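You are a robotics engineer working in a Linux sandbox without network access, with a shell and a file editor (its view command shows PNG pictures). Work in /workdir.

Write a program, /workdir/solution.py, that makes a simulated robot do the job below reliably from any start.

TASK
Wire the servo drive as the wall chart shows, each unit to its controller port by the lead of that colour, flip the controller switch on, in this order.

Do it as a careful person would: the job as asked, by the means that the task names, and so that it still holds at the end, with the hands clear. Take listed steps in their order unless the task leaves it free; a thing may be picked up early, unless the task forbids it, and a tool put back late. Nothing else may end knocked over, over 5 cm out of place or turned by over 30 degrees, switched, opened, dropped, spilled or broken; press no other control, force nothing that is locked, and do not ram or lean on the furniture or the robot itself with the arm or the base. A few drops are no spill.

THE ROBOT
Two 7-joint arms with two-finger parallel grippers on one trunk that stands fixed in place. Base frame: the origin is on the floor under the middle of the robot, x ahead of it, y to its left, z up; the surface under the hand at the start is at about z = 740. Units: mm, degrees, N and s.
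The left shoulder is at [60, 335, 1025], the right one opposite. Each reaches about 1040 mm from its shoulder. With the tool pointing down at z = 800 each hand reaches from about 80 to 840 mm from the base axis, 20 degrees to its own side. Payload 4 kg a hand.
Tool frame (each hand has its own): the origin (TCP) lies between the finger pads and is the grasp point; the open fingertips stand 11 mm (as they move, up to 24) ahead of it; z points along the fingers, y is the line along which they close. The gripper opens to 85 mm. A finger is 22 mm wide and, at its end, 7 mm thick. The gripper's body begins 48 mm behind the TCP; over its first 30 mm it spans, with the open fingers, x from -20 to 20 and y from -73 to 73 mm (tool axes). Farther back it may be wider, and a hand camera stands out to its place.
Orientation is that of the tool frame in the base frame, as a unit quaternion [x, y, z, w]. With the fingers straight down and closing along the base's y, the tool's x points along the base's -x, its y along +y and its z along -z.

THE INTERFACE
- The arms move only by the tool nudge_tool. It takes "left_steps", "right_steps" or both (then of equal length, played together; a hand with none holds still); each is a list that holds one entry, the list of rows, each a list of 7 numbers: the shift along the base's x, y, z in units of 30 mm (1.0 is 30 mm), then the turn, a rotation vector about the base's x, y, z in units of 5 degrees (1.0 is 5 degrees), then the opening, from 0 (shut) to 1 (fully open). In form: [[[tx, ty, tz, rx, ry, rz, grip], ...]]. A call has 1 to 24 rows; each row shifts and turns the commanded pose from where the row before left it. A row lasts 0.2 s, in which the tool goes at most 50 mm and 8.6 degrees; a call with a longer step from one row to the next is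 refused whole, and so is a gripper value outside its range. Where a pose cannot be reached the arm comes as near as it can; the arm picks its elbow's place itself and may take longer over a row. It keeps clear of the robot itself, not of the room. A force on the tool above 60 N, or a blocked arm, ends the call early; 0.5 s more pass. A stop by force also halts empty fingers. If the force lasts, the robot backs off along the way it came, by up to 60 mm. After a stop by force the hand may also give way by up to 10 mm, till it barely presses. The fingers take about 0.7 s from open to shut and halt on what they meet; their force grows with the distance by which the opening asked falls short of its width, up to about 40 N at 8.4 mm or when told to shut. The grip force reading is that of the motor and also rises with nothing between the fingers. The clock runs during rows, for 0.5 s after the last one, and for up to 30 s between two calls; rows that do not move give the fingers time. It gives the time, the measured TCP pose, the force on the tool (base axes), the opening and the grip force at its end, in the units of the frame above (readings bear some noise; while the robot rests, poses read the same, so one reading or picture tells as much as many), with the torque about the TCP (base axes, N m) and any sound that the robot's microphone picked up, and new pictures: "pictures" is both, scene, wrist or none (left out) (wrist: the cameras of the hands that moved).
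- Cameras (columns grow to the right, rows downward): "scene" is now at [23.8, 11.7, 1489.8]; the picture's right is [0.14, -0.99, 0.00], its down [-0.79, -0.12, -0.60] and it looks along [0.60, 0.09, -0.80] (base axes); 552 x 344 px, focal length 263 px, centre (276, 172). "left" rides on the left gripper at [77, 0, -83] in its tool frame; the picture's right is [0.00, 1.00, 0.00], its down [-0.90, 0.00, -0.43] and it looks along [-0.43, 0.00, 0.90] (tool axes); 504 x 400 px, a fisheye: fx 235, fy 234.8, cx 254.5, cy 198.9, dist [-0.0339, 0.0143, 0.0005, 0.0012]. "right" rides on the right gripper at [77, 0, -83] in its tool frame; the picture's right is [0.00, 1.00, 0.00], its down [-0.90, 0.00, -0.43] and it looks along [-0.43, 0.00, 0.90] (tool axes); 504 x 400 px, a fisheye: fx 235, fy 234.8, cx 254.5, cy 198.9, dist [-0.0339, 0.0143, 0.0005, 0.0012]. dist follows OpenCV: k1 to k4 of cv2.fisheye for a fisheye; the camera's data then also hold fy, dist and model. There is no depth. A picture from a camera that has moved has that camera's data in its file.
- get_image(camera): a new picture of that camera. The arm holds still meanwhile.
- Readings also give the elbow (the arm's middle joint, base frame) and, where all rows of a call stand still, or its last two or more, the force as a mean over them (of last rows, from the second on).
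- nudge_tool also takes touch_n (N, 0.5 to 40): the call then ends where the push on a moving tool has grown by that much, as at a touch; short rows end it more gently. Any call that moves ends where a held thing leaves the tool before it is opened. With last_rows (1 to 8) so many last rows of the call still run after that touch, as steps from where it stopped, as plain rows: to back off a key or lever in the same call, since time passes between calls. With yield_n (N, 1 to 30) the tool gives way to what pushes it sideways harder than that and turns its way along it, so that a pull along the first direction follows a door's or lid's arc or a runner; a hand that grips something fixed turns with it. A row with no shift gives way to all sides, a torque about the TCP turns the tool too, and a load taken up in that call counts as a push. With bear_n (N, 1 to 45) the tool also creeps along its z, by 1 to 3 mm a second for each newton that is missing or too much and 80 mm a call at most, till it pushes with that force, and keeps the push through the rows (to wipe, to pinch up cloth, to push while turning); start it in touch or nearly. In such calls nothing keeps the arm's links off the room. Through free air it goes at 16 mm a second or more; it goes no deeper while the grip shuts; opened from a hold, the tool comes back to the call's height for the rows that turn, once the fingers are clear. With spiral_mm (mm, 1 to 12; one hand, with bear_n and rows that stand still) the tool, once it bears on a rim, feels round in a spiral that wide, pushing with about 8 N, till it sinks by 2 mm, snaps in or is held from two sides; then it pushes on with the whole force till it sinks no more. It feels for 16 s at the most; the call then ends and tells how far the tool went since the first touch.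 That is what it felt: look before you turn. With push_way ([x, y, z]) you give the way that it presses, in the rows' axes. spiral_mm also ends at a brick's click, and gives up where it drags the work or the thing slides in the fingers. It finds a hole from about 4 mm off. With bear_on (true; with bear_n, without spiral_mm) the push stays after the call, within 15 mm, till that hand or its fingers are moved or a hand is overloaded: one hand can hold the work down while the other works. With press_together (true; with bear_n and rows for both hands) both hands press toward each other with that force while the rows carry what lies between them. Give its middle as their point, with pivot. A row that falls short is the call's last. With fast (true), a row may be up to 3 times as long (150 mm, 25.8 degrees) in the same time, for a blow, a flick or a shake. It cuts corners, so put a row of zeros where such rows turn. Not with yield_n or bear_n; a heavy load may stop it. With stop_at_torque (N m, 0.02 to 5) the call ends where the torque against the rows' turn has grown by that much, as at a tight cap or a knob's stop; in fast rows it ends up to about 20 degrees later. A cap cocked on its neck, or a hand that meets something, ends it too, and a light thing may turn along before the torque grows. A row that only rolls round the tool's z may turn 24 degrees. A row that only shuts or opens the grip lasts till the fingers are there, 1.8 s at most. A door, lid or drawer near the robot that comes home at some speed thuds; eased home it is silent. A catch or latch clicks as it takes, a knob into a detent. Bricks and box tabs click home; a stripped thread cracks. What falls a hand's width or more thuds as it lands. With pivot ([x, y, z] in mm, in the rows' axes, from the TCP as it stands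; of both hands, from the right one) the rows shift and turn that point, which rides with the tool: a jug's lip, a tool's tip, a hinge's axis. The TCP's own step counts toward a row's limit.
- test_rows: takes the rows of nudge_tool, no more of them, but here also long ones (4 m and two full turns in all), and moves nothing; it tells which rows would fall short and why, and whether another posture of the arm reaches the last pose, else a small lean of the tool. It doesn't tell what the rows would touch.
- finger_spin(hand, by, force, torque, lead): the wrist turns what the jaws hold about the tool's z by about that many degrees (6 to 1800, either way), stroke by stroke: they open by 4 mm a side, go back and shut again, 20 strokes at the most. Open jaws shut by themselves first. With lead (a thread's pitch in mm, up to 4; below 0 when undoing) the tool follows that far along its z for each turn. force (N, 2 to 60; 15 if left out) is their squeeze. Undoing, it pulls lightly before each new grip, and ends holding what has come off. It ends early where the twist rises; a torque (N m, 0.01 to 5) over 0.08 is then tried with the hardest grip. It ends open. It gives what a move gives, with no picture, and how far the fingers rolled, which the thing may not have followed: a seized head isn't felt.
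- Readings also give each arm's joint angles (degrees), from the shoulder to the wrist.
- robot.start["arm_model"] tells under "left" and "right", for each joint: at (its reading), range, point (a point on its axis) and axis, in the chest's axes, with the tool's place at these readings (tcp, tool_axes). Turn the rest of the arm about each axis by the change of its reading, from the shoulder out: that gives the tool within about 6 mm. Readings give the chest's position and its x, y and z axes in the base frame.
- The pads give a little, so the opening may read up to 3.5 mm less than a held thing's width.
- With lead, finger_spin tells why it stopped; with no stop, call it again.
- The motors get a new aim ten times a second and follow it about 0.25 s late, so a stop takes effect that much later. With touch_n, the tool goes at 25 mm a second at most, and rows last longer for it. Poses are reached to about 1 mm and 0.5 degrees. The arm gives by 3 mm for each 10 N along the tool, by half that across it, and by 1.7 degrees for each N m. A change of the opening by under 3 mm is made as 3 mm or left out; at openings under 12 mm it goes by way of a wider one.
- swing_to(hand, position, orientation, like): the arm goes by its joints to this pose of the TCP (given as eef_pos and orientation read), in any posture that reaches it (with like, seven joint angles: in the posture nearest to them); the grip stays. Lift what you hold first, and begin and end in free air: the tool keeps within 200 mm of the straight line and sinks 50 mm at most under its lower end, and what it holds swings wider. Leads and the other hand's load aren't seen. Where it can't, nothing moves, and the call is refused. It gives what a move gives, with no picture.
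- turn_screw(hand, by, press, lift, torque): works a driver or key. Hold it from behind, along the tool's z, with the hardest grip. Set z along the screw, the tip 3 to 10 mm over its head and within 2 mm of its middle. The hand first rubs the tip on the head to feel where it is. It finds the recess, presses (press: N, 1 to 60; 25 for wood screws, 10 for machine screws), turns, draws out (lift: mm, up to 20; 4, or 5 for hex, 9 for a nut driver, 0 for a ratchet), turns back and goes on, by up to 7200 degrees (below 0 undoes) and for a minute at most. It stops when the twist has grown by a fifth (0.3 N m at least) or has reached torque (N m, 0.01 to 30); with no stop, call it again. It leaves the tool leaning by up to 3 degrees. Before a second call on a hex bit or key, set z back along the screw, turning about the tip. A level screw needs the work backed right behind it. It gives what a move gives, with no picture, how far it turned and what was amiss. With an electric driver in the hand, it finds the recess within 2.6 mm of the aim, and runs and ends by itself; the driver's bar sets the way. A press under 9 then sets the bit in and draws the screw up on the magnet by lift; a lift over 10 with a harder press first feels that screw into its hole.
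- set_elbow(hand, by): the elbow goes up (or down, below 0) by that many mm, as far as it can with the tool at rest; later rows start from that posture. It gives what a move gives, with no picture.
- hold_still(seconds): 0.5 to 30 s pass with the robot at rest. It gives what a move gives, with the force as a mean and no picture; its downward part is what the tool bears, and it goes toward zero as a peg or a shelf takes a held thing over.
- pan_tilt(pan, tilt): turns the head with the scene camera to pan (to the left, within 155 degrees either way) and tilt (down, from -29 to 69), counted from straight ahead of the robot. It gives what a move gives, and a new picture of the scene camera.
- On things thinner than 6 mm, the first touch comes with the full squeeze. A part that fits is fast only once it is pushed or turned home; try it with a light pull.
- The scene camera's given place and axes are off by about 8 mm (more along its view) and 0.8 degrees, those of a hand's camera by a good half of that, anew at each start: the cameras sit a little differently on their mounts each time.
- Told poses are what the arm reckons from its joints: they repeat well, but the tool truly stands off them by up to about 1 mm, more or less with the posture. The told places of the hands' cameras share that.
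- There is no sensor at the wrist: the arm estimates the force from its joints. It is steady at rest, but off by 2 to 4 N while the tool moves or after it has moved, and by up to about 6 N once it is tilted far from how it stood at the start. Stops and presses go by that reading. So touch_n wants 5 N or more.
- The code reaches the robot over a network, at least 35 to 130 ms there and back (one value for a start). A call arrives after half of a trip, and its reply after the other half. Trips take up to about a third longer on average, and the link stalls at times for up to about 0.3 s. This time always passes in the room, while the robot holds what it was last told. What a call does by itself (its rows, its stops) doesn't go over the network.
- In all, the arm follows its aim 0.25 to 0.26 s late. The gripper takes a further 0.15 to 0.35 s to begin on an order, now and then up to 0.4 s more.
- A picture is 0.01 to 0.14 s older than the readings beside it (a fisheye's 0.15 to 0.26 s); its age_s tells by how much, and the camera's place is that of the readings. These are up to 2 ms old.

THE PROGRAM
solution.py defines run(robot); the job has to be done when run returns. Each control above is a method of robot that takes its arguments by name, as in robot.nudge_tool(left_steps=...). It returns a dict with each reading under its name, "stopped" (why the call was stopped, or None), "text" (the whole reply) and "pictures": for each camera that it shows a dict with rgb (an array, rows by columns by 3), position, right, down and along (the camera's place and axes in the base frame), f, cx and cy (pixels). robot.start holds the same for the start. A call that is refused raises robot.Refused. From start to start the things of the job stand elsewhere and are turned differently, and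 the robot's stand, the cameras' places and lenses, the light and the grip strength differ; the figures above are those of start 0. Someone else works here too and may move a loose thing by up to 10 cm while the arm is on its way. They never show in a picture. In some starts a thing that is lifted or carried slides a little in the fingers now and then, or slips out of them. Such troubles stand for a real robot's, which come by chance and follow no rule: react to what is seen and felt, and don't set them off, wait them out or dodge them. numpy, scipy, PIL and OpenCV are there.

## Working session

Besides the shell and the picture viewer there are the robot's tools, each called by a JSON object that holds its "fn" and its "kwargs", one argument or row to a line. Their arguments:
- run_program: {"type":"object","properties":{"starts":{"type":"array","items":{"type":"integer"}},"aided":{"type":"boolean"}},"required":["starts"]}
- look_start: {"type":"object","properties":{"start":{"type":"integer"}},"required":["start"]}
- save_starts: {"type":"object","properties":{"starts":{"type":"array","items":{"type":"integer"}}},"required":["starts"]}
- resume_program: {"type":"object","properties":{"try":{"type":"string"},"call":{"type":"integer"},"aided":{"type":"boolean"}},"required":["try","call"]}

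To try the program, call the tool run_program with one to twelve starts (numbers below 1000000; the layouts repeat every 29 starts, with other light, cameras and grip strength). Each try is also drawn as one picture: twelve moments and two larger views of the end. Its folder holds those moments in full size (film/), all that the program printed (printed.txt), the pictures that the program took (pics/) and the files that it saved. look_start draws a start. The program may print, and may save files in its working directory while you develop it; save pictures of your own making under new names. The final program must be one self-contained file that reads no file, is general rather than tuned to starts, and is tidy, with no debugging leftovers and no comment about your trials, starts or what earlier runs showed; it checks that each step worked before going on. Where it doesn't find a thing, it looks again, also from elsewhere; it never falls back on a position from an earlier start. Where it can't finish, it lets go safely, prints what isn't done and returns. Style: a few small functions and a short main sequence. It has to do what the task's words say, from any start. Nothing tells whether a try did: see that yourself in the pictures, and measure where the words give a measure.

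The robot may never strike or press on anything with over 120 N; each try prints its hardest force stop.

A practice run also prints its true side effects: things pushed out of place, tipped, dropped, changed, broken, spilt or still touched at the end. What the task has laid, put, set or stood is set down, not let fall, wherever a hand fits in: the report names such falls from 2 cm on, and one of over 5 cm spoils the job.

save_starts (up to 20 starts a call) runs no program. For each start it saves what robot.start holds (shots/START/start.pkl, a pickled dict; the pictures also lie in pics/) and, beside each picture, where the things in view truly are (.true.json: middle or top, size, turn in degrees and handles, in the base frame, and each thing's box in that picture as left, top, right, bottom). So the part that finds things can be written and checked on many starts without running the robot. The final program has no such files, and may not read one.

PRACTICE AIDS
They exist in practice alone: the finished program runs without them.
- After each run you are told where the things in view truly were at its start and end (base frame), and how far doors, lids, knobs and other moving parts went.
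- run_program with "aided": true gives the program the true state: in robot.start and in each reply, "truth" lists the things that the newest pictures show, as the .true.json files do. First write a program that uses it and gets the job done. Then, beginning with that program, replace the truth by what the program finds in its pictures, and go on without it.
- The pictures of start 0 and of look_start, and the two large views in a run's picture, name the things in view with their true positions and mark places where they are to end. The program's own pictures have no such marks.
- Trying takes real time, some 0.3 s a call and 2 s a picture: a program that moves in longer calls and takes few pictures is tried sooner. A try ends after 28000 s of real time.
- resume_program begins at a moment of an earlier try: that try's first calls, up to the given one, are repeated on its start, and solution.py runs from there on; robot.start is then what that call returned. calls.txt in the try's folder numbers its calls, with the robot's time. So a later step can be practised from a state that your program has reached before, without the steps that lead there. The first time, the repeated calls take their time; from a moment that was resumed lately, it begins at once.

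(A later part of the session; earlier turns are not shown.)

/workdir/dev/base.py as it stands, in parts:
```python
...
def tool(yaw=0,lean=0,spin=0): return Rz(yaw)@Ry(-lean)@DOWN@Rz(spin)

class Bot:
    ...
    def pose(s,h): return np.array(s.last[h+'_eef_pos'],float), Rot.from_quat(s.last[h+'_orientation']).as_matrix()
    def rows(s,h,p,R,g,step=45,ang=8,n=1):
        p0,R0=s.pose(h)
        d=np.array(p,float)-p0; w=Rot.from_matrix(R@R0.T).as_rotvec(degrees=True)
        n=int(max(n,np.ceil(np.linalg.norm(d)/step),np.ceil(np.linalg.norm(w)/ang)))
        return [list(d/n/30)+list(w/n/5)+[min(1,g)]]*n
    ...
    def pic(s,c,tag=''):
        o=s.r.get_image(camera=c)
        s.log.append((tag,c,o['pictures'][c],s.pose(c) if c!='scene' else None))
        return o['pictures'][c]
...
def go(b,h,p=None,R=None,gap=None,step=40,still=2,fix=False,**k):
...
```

View /workdir/tmp/a.png

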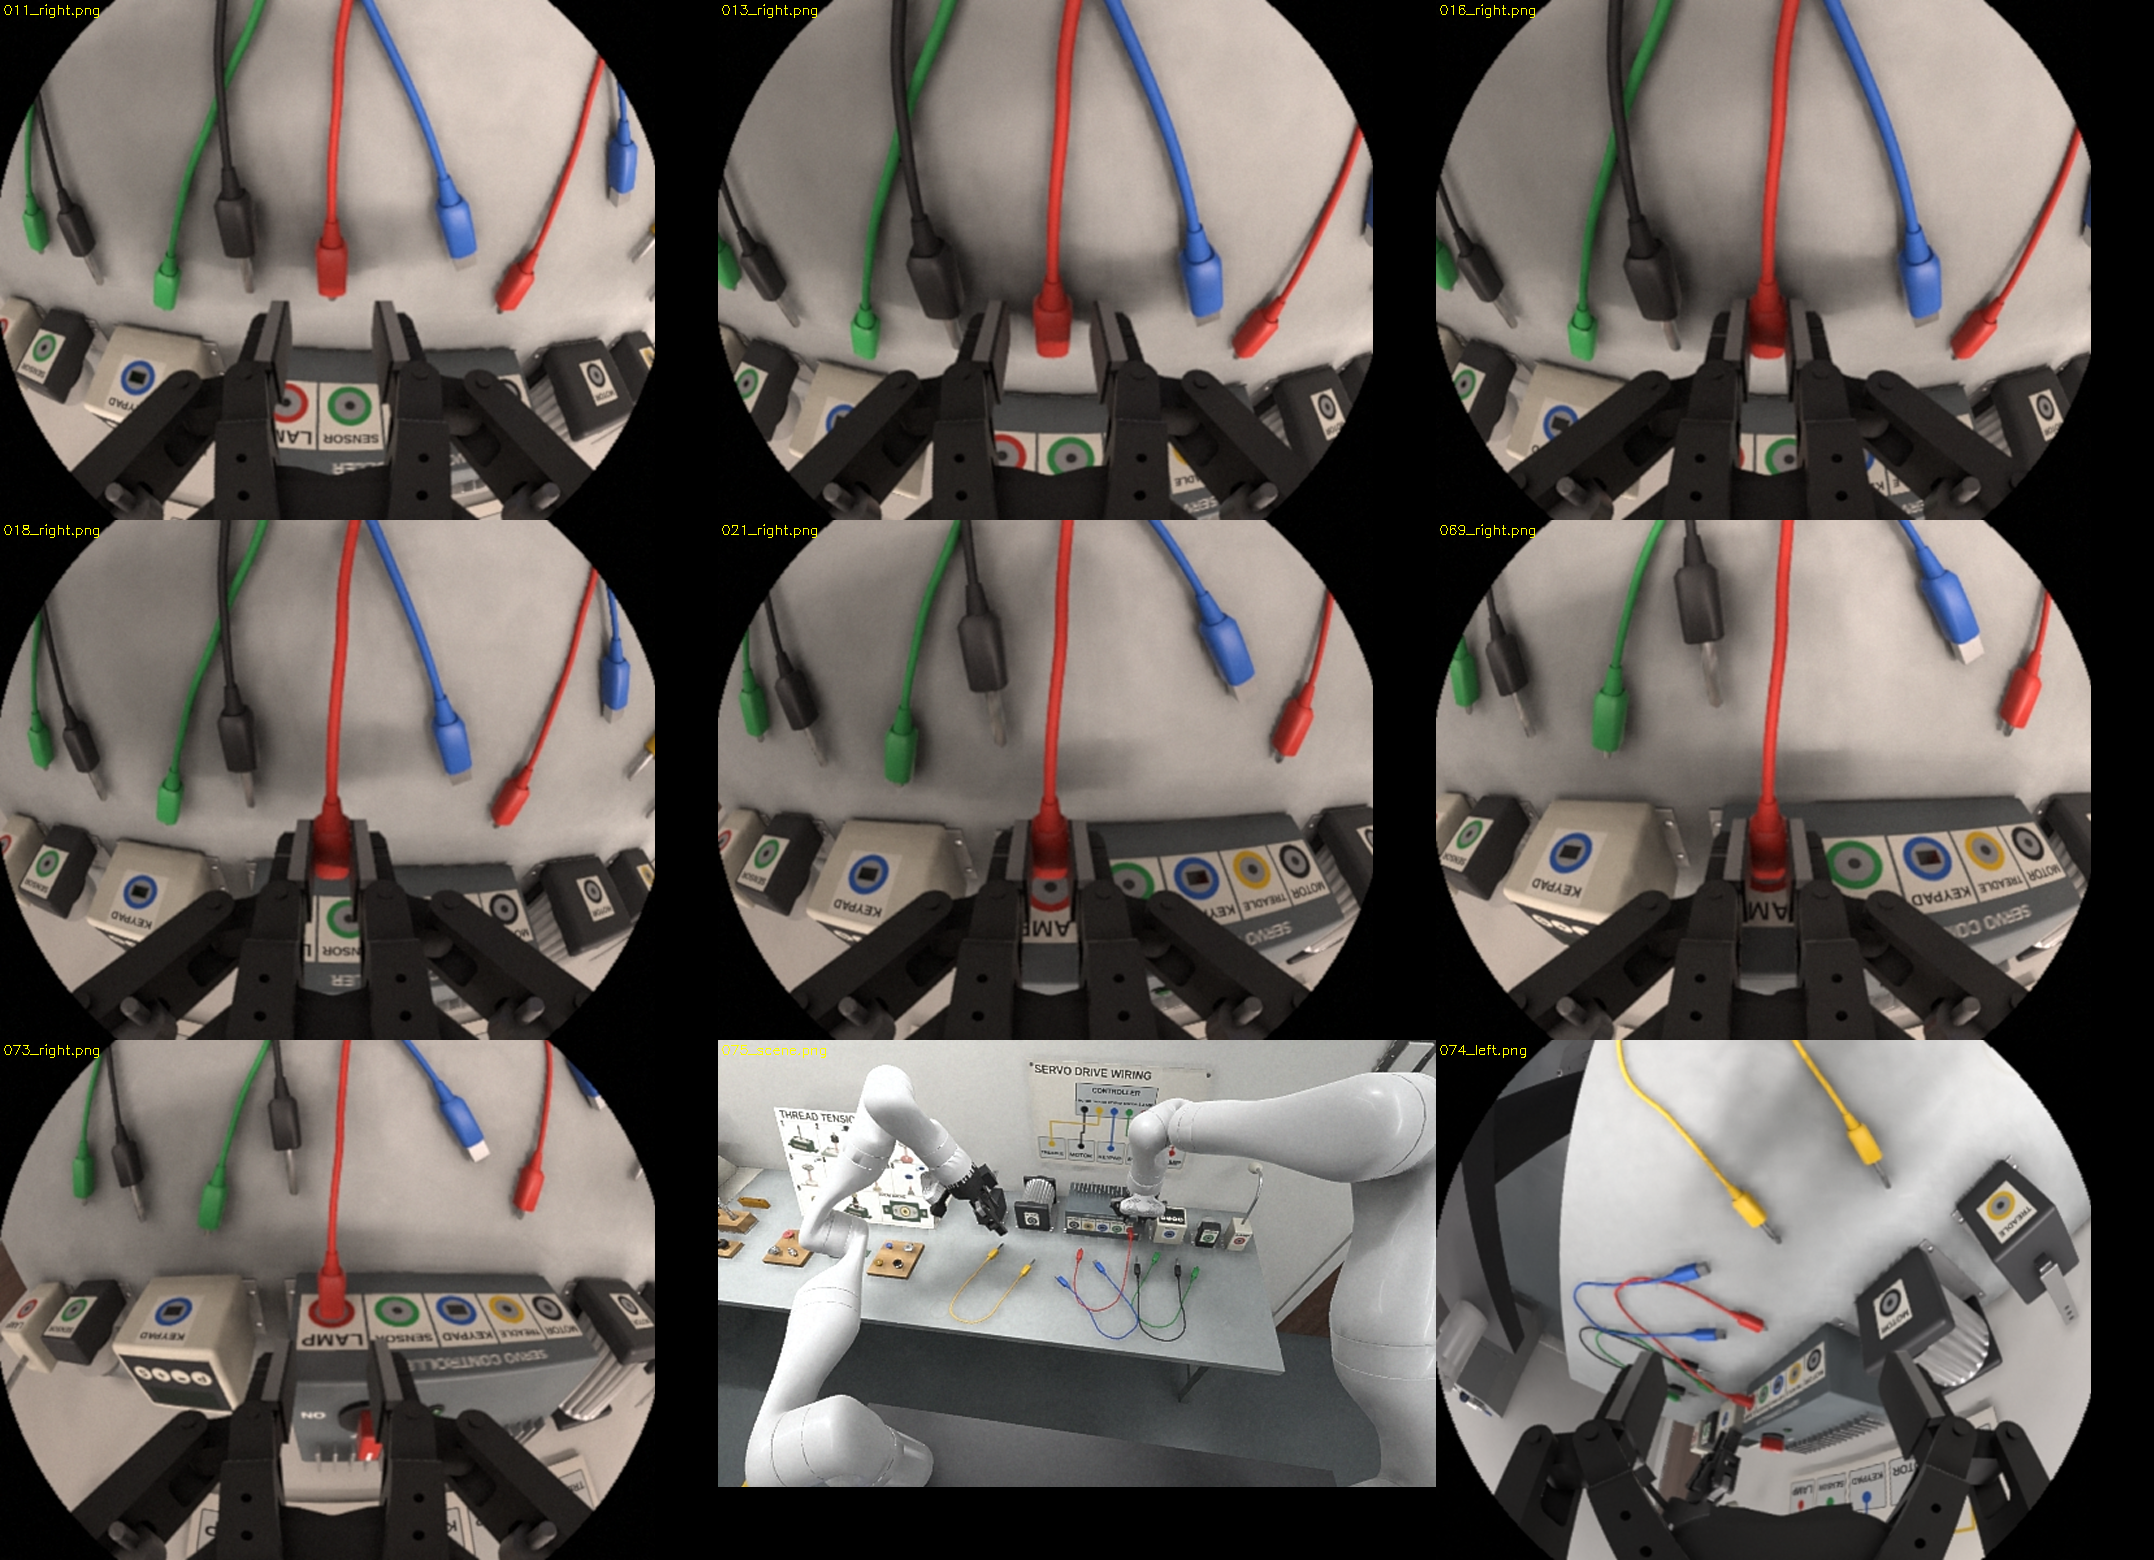

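```bash
cd /workdir; grep -n "out of reach" runs/004_start0/printed.txt | cut -c150-900; cat > dev/kin.py <<'E'
import numpy as np, pickle
from scipy.spatial.transform import Rotation as Rot
from scipy.optimize import least_squares
import sys; sys.path.insert(0,'dev')
from base import tool
d=pickle.load(open('shots/0/start.pkl','rb')); M=d['arm_model']; CH=np.array(d['chest position'])
def fk(h,q):
    m=M[h]; R=np.eye(3); t=np.zeros(3); pts=[]
    for a,p,q0,qi in zip(m['axis'],m['point'],m['at'],q):
        pts.append(R@p+t+CH)
        r=Rot.from_rotvec(np.array(a)/np.linalg.norm(a)*np.radians(qi-q0)).as_matrix()
        t=R@(p-r@p)+t; R=R@r
    return R@m['tcp']+t+CH, R@np.array(m['tool_axes']).T, np.array(pts)
if __name__=='__main__':
    np.set_printoptions(precision=1,suppress=True)
    print(fk('right',[21.7, 53.0, -10.8, 71.5, 21.3, 45.5, 139.1]))
    print(fk('right',[21.7, 53.0, -10.8, 71.5, 21.3-180, -45.5, 139.1-180]))
    print(fk('left',[0]*7)); print(fk('right',[0]*7))
E
python3 dev/kin.py
```

```text
ch, approached as far as the arm can: row 9 (row 9: joint 6, 7 at its end (1 is at the shoulder); short by 27.0 mm and 8.0 degrees)']
h, approached as far as the arm can: row 1 (row 1: joint 6, 7 at its end (1 is at the shoulder); short by 23.0 mm and 3.0 degrees)']
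(array([661.5, -59.7, 805.4]), array([[-1. , -0. ,  0.2],
       [-0. ,  1. , -0. ],
       [-0.2, -0. , -1. ]]), array([[  60. , -330.2,  896.3],
       [  62. , -335.2, 1024.7],
       [ 220.4, -279. , 1151.3],
       [ 373.6, -211.3, 1278.9],
       [ 514.6, -108.6, 1164.6],
       [ 587.6,  -59.1, 1106. ],
       [ 627.5,  -59.4,  943.3]]))
(array([662. , -60.1, 805.6]), array([[-1. , -0. ,  0.2],
       [-0. ,  1. , -0. ],
       [-0.2, -0. , -1. ]]), array([[  60. , -330.2,  896.3],
       [  62. , -335.2, 1024.7],
       [ 220.4, -279. , 1151.3],
       [ 373.6, -211.3, 1278.9],
       [ 514.6, -108.6, 1164.6],
       [ 587.9,  -59.4, 1106.1],
       [ 628.1,  -59.8,  943.4]]))
(array([  60.1,  328.4, 2069.4]), array([[-1.,  0., -0.],
       [-0., -1.,  0.],
       [-0.,  0.,  1.]]), array([[  60. ,  329.8,  896.3],
       [  60. ,  335.2, 1024.7],
       [  60. ,  341.6, 1235.1],
       [  59.9,  335.2, 1445.5],
       [  60. ,  328.8, 1654. ],
       [  60. ,  328.6, 1759.9],
       [  60. ,  328.4, 1927.3]]))
(array([  60.1, -328.9, 2069.4]), array([[-1., -0., -0.],
       [ 0., -1., -0.],
       [-0., -0.,  1.]]), array([[  60. , -330.2,  896.3],
       [  60. , -335.6, 1024.7],
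       [  60. , -341.9, 1235.1],
       [  60. , -335.5, 1445.5],
       [  60. , -329.2, 1653.9],
       [  60. , -329. , 1759.9],
       [  60. , -328.8, 1927.4]]))
```

```bash
cd /workdir; cat > dev/e3.py <<'E'
def wrap(a): return (a+180)%360-180
def run(robot):
    b=Bot(robot)
    for h,s in(('left',1),('right',-1)):
        go(b,h,[450,s*250,1100])
    for h,s in(('left',1),('right',-1)):
        q=b.last[h+'_joint angles']; print(q)
        like=q[:4]+[wrap(q[4]+180),-q[5],wrap(q[6]+180)]
        p,R=b.pose(h)
        try:
            b.last=robot.swing_to(hand=h,position=list(p),orientation=list(Rot.from_matrix(R).as_quat()),like=like)
            print(b.last['text'])
        except robot.Refused as e: print('refused',e)
    def test(h,poses):
        p,R=b.pose(h); rows=[]
        for p1,R1 in poses:
            rows.append(list((np.array(p1)-p)/30)+list(Rot.from_matrix(R1@R.T).as_rotvec(degrees=True)/5)+[1.]); p,R=np.array(p1,float),R1
        t=time.time(); o=robot.test_rows(**{h+'_steps':[[[float(v) for v in r] for r in rows]]}); print(time.time()-t,o)
    test('left',[([550,300,850],tool(0,15)),([550,300,770],tool(-90,15))])
    test('left',[([550,300,850],tool(0,15)),([650,-300,770],tool(0,15))])
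    test('left',[([550,300,850],tool(0,15))])
    go(b,'right',[400,-420,1100])
    h='left'
    for p,yaw in(([550,250,860],0),([550,250,860],-60),([550,250,860],-120),([550,250,860],0),([550,250,860],90),([600,500,860],0),([450,500,860],-40),([620,-120,860],0),([400,100,860],30),([600,100,860],0)):
        go(b,h,p,tool(yaw,15)); print('   ',yaw,b.last[h+'_joint angles'],b.last[h+'_elbow'])
    b.pic('scene')
E
cat dev/base.py dev/e3.py > solution.py
```

```text
(no output)
```

{"fn": "run_program", "kwargs": {
  "starts": [0,9,25],
  "aided": true
}}

```text
start 0: the program ran to its end; ended at 52 s after 19 calls; force stops 0; side effects: none; picture: runs/005_start0/film.png
truly, at the start (base frame, mm): black lead middle [460.0, -147.0, 745.0]; black plug middle [588.0, -84.0, 748.0], turned -86.0 degrees; black plug middle [597.0, -192.0, 748.0], turned -89.0 degrees; yellow lead middle [444.0, 310.0, 743.0]; yellow plug middle [587.0, 309.0, 748.0], turned -113.0 degrees; yellow plug middle [544.0, 207.0, 748.0], turned -113.0 degrees; blue lead middle [437.0, -3.0, 744.0]; blue plug middle [513.0, 112.0, 748.0], turned -55.0 degrees; blue plug middle [570.0, 16.0, 747.0], turned -59.0 degrees; green lead middle [493.0, -141.0, 743.0]; green plug middle [625.0, -134.0, 747.0], turned -111.0 degrees; green plug middle [587.0, -238.0, 747.0], turned -110.0 degrees; red lead middle [481.0, 15.0, 744.0]; red plug middle [606.0, 74.0, 747.0], turned -89.0 degrees; red plug middle [600.0, -40.0, 747.0], turned -84.0 degrees; controller switch middle [715.0, -40.0, 848.0], turned to 0.0 degrees (shut 0.0, open 90.0)
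truly, at the end (base frame, mm): black lead middle [460.0, -147.0, 745.0]; black plug middle [588.0, -84.0, 748.0], turned -86.0 degrees; black plug middle [597.0, -192.0, 748.0], turned -89.0 degrees; yellow lead middle [444.0, 310.0, 743.0]; yellow plug middle [587.0, 309.0, 748.0], turned -113.0 degrees; yellow plug middle [544.0, 207.0, 748.0], turned -113.0 degrees; blue lead middle [437.0, -3.0, 744.0]; blue plug middle [513.0, 112.0, 748.0], turned -55.0 degrees; blue plug middle [570.0, 16.0, 747.0], turned -59.0 degrees; green lead middle [493.0, -141.0, 743.0]; green plug middle [625.0, -134.0, 747.0], turned -111.0 degrees; green plug middle [587.0, -238.0, 747.0], turned -110.0 degrees; red lead middle [481.0, 15.0, 744.0]; red plug middle [606.0, 74.0, 747.0], turned -89.0 degrees; red plug middle [600.0, -40.0, 747.0], turned -84.0 degrees; controller switch middle [715.0, -40.0, 848.0], turned to 0.0 degrees (shut 0.0, open 90.0)
truly, parts that move: controller switch turns from 0 (shut) to 90 (open) degrees: 0 at the start, 0 to 0 on the way, 0 at the end
t': [715.0, -40.0, 838.0], 'now': 0.0, 'shut_open': [0.0, 90.0]}], 'pictures': {}}
go right t 24.1 pos [ 399.2 -419.8 1099.9] err [-0.8  0.2 -0.1] F [0.6, 0.4, 0.3] M [-0.11, 0.08, 0.04] gap 85.0 0.0 None []
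go left t 26.5 pos [549.9 249.9 860.3] err [-0.1 -0.1  0.3] F [-0.4, 0.7, -1.1] M [-0.31, -0.1, -0.29] gap 85.0 0.1 None []
    0 [-7.0, 32.2, -25.9, 107.7, 33.7, 32.1, 139.2] [279.9, 363.1, 1381.9]
go left t 29.6 pos [550.4 249.8 860.2] err [ 0.4 -0.2  0.2] F [-1.9, -0.1, -1.3] M [-0.11, -0.08, -0.15] gap 85.0 0.1 None []
    -60 [-37.4, 84.3, -106.2, 100.4, 82.3, 89.7, 175.5] [384.1, 595.1, 1073.0]
go left t 30.8 pos [550.2 249.8 860.6] err [ 0.2 -0.2  0.6] F [0.2, 0.3, -2.1] M [-0.21, 0.04, -0.15] gap 85.0 0.1 None ['left hand out of reach, approached as far as the arm can: row 1 (row 1: joint 7 at its end (1 is at the shoulder); short by 0.0 mm and 6.0 degrees)']
    -120 [-32.5, 94.6, -119.8, 100.3, 90.8, 105.0, 175.1] [406.0, 567.9, 996.3]
go left t 33.4 pos [550.3 249.8 859.9] err [ 0.3 -0.2 -0.1] F [0.8, 0.8, -0.2] M [-0.14, 0.2, -0.23] gap 85.0 0.1 None []
    0 [-30.7, 80.8, -103.5, 106.8, 91.9, 96.6, 104.1] [409.9, 553.0, 1097.9]
go left t 36.9 pos [550. 250. 860.] err [0. 0. 0.] F [1.1, 1.4, -2.5] M [-0.06, 0.2, -0.06] gap 85.0 0.1 None []
    90 [-17.8, 68.5, -82.6, 86.9, 74.1, 97.8, 23.4] [427.0, 458.9, 1185.0]
go left t 40.3 pos [600.2 499.6 859.2] err [ 0.2 -0.4 -0.8] F [0.2, -0.6, -2.5] M [0.0, -0.12, -0.15] gap 85.0 0.0 None []
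    0 [-57.5, 78.5, -97.4, 91.9, 86.7, 84.9, 144.1] [270.0, 682.8, 1114.9]
go left t 42.8 pos [458.3 499.5 860.6] err [ 8.3 -0.5  0.6] F [0.8, 1.5, -0.7] M [-0.39, 0.18, -0.23] gap 85.0 0.1 None ['left hand out of reach, approached as far as the arm can: row 6 (row 6: joint 6, 7 at its end (1 is at the shoulder); short by 8.0 mm and 2.0 degrees)']
    -40 [-63.8, 101.8, -130.9, 110.6, 89.0, 116.9, 175.3] [227.8, 707.0, 943.1]
go left t 47.3 pos [ 619.6 -119.   860.2] err [-0.4  1.   0.2] F [-1.5, 0.5, -2.2] M [-0.11, -0.26, -0.15] gap 85.0 0.1 None []
    0 [23.6, 80.5, -94.4, 47.6, 100.2, 94.7, 109.8] [443.9, 175.0, 1099.9]
go left t 49.9 pos [400.  100.7 860.6] err [0.  0.7 0.6] F [-0.6, 0.7, -2.8] M [-0.1, -0.13, -0.3] gap 85.0 0.0 None []
    30 [-1.2, 70.3, -94.9, 113.2, 78.9, 98.4, 38.3] [454.1, 350.1, 1172.2]
go left t 52.1 pos [599.6  99.7 859.2] err [-0.4 -0.3 -0.8] F [0.4, 1.7, -1.4] M [-0.25, -0.14, -0.32] gap 85.0 0.0 None []
    0 [-9.1, 77.7, -95.3, 87.2, 92.7, 92.7, 101.6] [463.0, 407.0, 1120.0]

start 9: the program ran to its end; ended at 49 s after 19 calls; force stops 0; side effects: none; picture: runs/005_start9/film.png
truly, at the start (base frame, mm): black lead middle [469.0, -92.0, 744.0]; black plug middle [574.0, -2.0, 748.0], turned -78.0 degrees; black plug middle [618.0, -112.0, 748.0], turned -78.0 degrees; yellow lead middle [470.0, 398.0, 743.0]; yellow plug middle [546.0, 520.0, 748.0], turned -55.0 degrees; yellow plug middle [610.0, 431.0, 748.0], turned -55.0 degrees; blue lead middle [381.0, 206.0, 743.0]; blue plug middle [504.0, 266.0, 747.0], turned -87.0 degrees; blue plug middle [506.0, 156.0, 747.0], turned -87.0 degrees; green lead middle [476.0, -93.0, 744.0]; green plug middle [605.0, -56.0, 747.0], turned -94.0 degrees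; green plug middle [590.0, -164.0, 747.0], turned -97.0 degrees; red lead middle [479.0, 152.0, 743.0]; red plug middle [608.0, 191.0, 747.0], turned -97.0 degrees; red plug middle [593.0, 82.0, 747.0], turned -97.0 degrees; controller switch middle [715.0, 60.0, 848.0], turned to 0.0 degrees (shut 0.0, open 90.0)
truly, at the end (base frame, mm): black lead middle [469.0, -92.0, 744.0]; black plug middle [574.0, -2.0, 748.0], turned -78.0 degrees; black plug middle [618.0, -112.0, 748.0], turned -78.0 degrees; yellow lead middle [470.0, 398.0, 743.0]; yellow plug middle [546.0, 520.0, 748.0], turned -55.0 degrees; yellow plug middle [610.0, 431.0, 748.0], turned -55.0 degrees; blue lead middle [381.0, 206.0, 743.0]; blue plug middle [504.0, 266.0, 747.0], turned -87.0 degrees; blue plug middle [506.0, 156.0, 747.0], turned -87.0 degrees; green lead middle [476.0, -93.0, 744.0]; green plug middle [605.0, -56.0, 747.0], turned -94.0 degrees; green plug middle [590.0, -164.0, 747.0], turned -97.0 degrees; red lead middle [479.0, 152.0, 743.0]; red plug middle [608.0, 191.0, 747.0], turned -97.0 degrees; red plug middle [593.0, 82.0, 747.0], turned -97.0 degrees; controller switch middle [715.0, 60.0, 848.0], turned to 0.0 degrees (shut 0.0, open 90.0)
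truly, parts that move: controller switch turns from 0 (shut) to 90 (open) degrees: 0 at the start, 0 to 0 on the way, 0 at the end
]}, {'name': 'red plug', 'centre': [593.0, 82.0, 747.0], 'size': [15.0, 15.0, 52.0], 'yaw': -97.0, 'tilt': 90, 'foot_top_z': [740.0, 755.0]}, {'name': 'controller switch', 'centre': [715.0, 60.0, 848.0], 'handles': [[715.0, 60.0, 853.0]], 'moves': 'turns', 'axis': [0.0, 0.0, -1.0], 'pivot': [715.0, 60.0, 838.0], 'now': 0.0, 'shut_open': [0.0, 90.0]}], 'pictures': {}}
go right t 19.6 pos [ 400.3 -420.6 1100.2] err [ 0.3 -0.6  0.2] F [0.2, -0.4, -0.5] M [-0.01, 0.13, 0.09] gap 85.2 0.1 None []
go left t 21.9 pos [548.9 249.9 860.6] err [-1.1 -0.1  0.6] F [-0.1, 0.4, 0.2] M [0.12, 0.08, -0.01] gap 85.2 0.1 None []
    0 [-1.9, 30.6, -17.9, 108.2, -155.4, -29.6, -32.5] [271.9, 343.1, 1388.1]
go left t 24.5 pos [549.9 249.9 859.6] err [-0.1 -0.1 -0.4] F [0.4, -0.2, -0.1] M [0.04, 0.07, 0.09] gap 85.2 0.1 None []
    -60 [-29.3, 42.6, -49.0, 101.3, -149.9, -40.9, 29.7] [302.2, 474.0, 1338.2]
go left t 27.1 pos [550.4 250.2 859.5] err [ 0.4  0.2 -0.5] F [1.5, -0.7, 0.0] M [-0.11, 0.35, -0.06] gap 85.2 0.0 None []
    -120 [-30.0, 58.6, -64.6, 83.2, -141.7, -70.7, 85.1] [364.0, 516.0, 1249.1]
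go left t 31.2 pos [550.5 249.7 860. ] err [ 0.5 -0.3  0. ] F [0.0, -0.1, -0.8] M [0.09, 0.24, -0.01] gap 85.2 0.1 None []
    0 [-2.6, 31.1, -19.2, 107.7, -153.6, -30.3, -34.4] [274.8, 344.9, 1386.0]
go left t 34.6 pos [549.9 249.4 859.4] err [-0.1 -0.6 -0.6] F [0.3, 0.7, 0.0] M [-0.06, -0.03, 0.04] gap 85.2 0.1 None []
    90 [14.9, 39.5, -5.0, 88.2, -159.8, -59.0, -120.3] [320.2, 265.9, 1350.2]
go left t 38.0 pos [600.8 501.4 860.4] err [0.8 1.4 0.4] F [0.7, -1.0, -0.5] M [0.06, 0.21, 0.11] gap 85.2 0.1 None []
    0 [-44.3, 43.6, -39.9, 92.4, -145.3, -41.3, -8.1] [260.9, 535.1, 1331.9]
go left t 40.2 pos [450.  499.6 860.5] err [ 0.  -0.4  0.5] F [1.1, 0.0, -0.3] M [0.09, 0.26, -0.09] gap 85.2 0.0 None []
    -40 [-73.2, 43.4, -61.4, 111.0, -143.3, -42.8, 35.6] [134.0, 605.1, 1334.0]
go left t 44.5 pos [ 619.7 -119.3  860. ] err [-0.3  0.7  0. ] F [0.9, 0.7, -0.6] M [-0.18, 0.38, 0.15] gap 85.2 0.0 None []
    0 [34.1, 60.1, -25.7, 48.7, -144.1, -66.5, -58.2] [364.0, 131.2, 1237.1]
go left t 47.1 pos [399.7  99.7 860.3] err [-0.3 -0.3  0.3] F [0.2, 0.4, -0.7] M [0.1, 0.01, -0.17] gap 85.2 0.1 None []
    30 [33.6, 27.1, -15.1, 114.4, -146.3, -41.0, -103.0] [222.1, 229.1, 1400.1]
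go left t 49.3 pos [600.9 100.4 860.3] err [0.9 0.4 0.3] F [0.2, 0.5, -0.6] M [-0.17, 0.22, 0.03] gap 85.2 0.1 None []
    0 [10.7, 42.4, -26.7, 87.7, -143.5, -45.1, -53.4] [338.0, 284.0, 1337.0]

start 25: the program ran to its end; ended at 66 s after 19 calls; force stops 0; side effects: none; picture: runs/005_start25/film.png
truly, at the start (base frame, mm): black lead middle [383.0, -230.0, 744.0]; black plug middle [520.0, -195.0, 748.0], turned -95.0 degrees; black plug middle [509.0, -308.0, 748.0], turned -101.0 degrees; yellow lead middle [367.0, 97.0, 743.0]; yellow plug middle [461.0, 183.0, 748.0], turned -80.0 degrees; yellow plug middle [528.0, 77.0, 748.0], turned -79.0 degrees; blue lead middle [383.0, 91.0, 744.0]; blue plug middle [515.0, 129.0, 747.0], turned -97.0 degrees; blue plug middle [496.0, 20.0, 747.0], turned -98.0 degrees; green lead middle [281.0, -314.0, 743.0]; green plug middle [415.0, -326.0, 747.0], turned -117.0 degrees; green plug middle [361.0, -421.0, 747.0], turned -123.0 degrees; red lead middle [384.0, -224.0, 745.0]; red plug middle [493.0, -143.0, 747.0], turned -84.0 degrees; red plug middle [513.0, -256.0, 747.0], turned -76.0 degrees; controller switch middle [615.0, -140.0, 848.0], turned to 0.0 degrees (shut 0.0, open 90.0)
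truly, at the end (base frame, mm): black lead middle [383.0, -230.0, 744.0]; black plug middle [520.0, -195.0, 748.0], turned -95.0 degrees; black plug middle [509.0, -308.0, 748.0], turned -101.0 degrees; yellow lead middle [367.0, 97.0, 743.0]; yellow plug middle [461.0, 183.0, 748.0], turned -80.0 degrees; yellow plug middle [528.0, 77.0, 748.0], turned -79.0 degrees; blue lead middle [383.0, 91.0, 744.0]; blue plug middle [515.0, 129.0, 747.0], turned -97.0 degrees; blue plug middle [496.0, 20.0, 747.0], turned -98.0 degrees; green lead middle [281.0, -314.0, 743.0]; green plug middle [415.0, -326.0, 747.0], turned -117.0 degrees; green plug middle [361.0, -421.0, 747.0], turned -123.0 degrees; red lead middle [384.0, -224.0, 745.0]; red plug middle [493.0, -143.0, 747.0], turned -84.0 degrees; red plug middle [513.0, -256.0, 747.0], turned -76.0 degrees; controller switch middle [615.0, -140.0, 848.0], turned to 39.1 degrees (shut 0.0, open 90.0)
truly, parts that move: controller switch turns from 0 (shut) to 90 (open) degrees: 0 at the start, 0 to 39.1 on the way, 39.1 at the end
name': 'red plug', 'centre': [513.0, -256.0, 747.0], 'size': [15.0, 15.0, 52.0], 'yaw': -76.0, 'tilt': 90, 'foot_top_z': [740.0, 755.0]}, {'name': 'controller switch', 'centre': [615.0, -140.0, 848.0], 'handles': [[615.0, -140.0, 853.0]], 'moves': 'turns', 'axis': [0.0, 0.0, -1.0], 'pivot': [615.0, -140.0, 838.0], 'now': 0.0, 'shut_open': [0.0, 90.0]}], 'pictures': {}}
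go right t 35.9 pos [ 399.5 -419.7 1099.4] err [-0.5  0.3 -0.6] F [0.8, 0.3, -0.2] M [0.01, 0.13, 0.02] gap 85.2 0.1 None []
go left t 38.3 pos [550.  250.2 860.1] err [0.  0.2 0.1] F [0.0, 2.1, -0.3] M [-0.19, -0.03, 0.0] gap 85.2 0.1 None []
    0 [-3.0, 31.3, -19.9, 107.5, -152.9, -31.1, -35.1] [275.9, 347.1, 1385.0]
go left t 40.9 pos [550.4 250.4 859.8] err [ 0.4  0.4 -0.2] F [-0.2, 2.1, 0.7] M [-0.24, -0.11, 0.05] gap 85.2 0.0 None []
    -60 [-30.5, 43.8, -51.0, 100.7, -148.7, -42.2, 29.5] [304.1, 483.0, 1331.9]
go left t 43.5 pos [550.1 249.2 859.9] err [ 0.1 -0.8 -0.1] F [0.0, 3.0, -0.4] M [-0.38, 0.12, 0.13] gap 85.2 0.1 None []
    -120 [-30.9, 59.5, -66.6, 83.9, -140.0, -70.7, 83.3] [363.9, 522.0, 1244.0]
go left t 47.5 pos [550.5 250.9 860.2] err [0.5 0.9 0.2] F [-0.5, 1.9, 0.7] M [-0.1, -0.12, -0.02] gap 85.2 0.0 None []
    0 [-4.8, 31.5, -21.8, 107.9, -151.5, -30.6, -35.8] [276.1, 354.0, 1385.0]
go left t 50.9 pos [550.2 249.7 860. ] err [ 0.2 -0.3  0. ] F [1.9, 1.6, -0.1] M [-0.16, 0.32, 0.29] gap 85.2 0.1 None []
    90 [15.6, 39.5, -3.8, 87.9, -160.9, -59.1, -119.3] [318.9, 263.0, 1350.0]
go left t 54.3 pos [599.4 500.8 860.4] err [-0.6  0.8  0.4] F [-0.1, 1.0, 1.7] M [-0.22, -0.05, 0.11] gap 85.2 0.1 None []
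    0 [-44.0, 43.1, -39.1, 93.0, -146.2, -40.4, -7.7] [259.9, 533.0, 1334.9]
go left t 56.5 pos [450.3 499.9 859.6] err [ 0.3 -0.1 -0.4] F [0.4, 1.4, 0.6] M [-0.06, 0.2, 0.01] gap 85.2 0.0 None []
    -40 [-73.4, 43.4, -60.8, 110.9, -144.4, -42.4, 37.3] [133.1, 605.9, 1334.1]
go left t 60.9 pos [ 620.  -121.2  859.3] err [ 0.  -1.2 -0.7] F [-0.2, 1.5, -1.5] M [-0.05, -0.12, 0.13] gap 85.2 0.0 None []
    0 [34.8, 60.6, -24.6, 47.0, -145.3, -67.5, -57.2] [363.1, 125.8, 1233.0]
go left t 63.5 pos [400.3 100.7 860.3] err [0.3 0.7 0.3] F [0.6, 0.7, 0.1] M [-0.03, -0.03, 0.07] gap 85.2 0.0 None []
    30 [33.9, 26.9, -14.6, 114.6, -146.6, -40.6, -102.6] [220.0, 228.9, 1401.2]
go left t 65.4 pos [600.   99.8 859.4] err [ 0.  -0.2 -0.6] F [0.1, 0.8, -0.6] M [-0.14, 0.13, -0.02] gap 85.2 0.1 None []
    0 [11.3, 42.2, -25.9, 88.1, -143.7, -44.6, -53.9] [336.1, 280.9, 1338.0]
```

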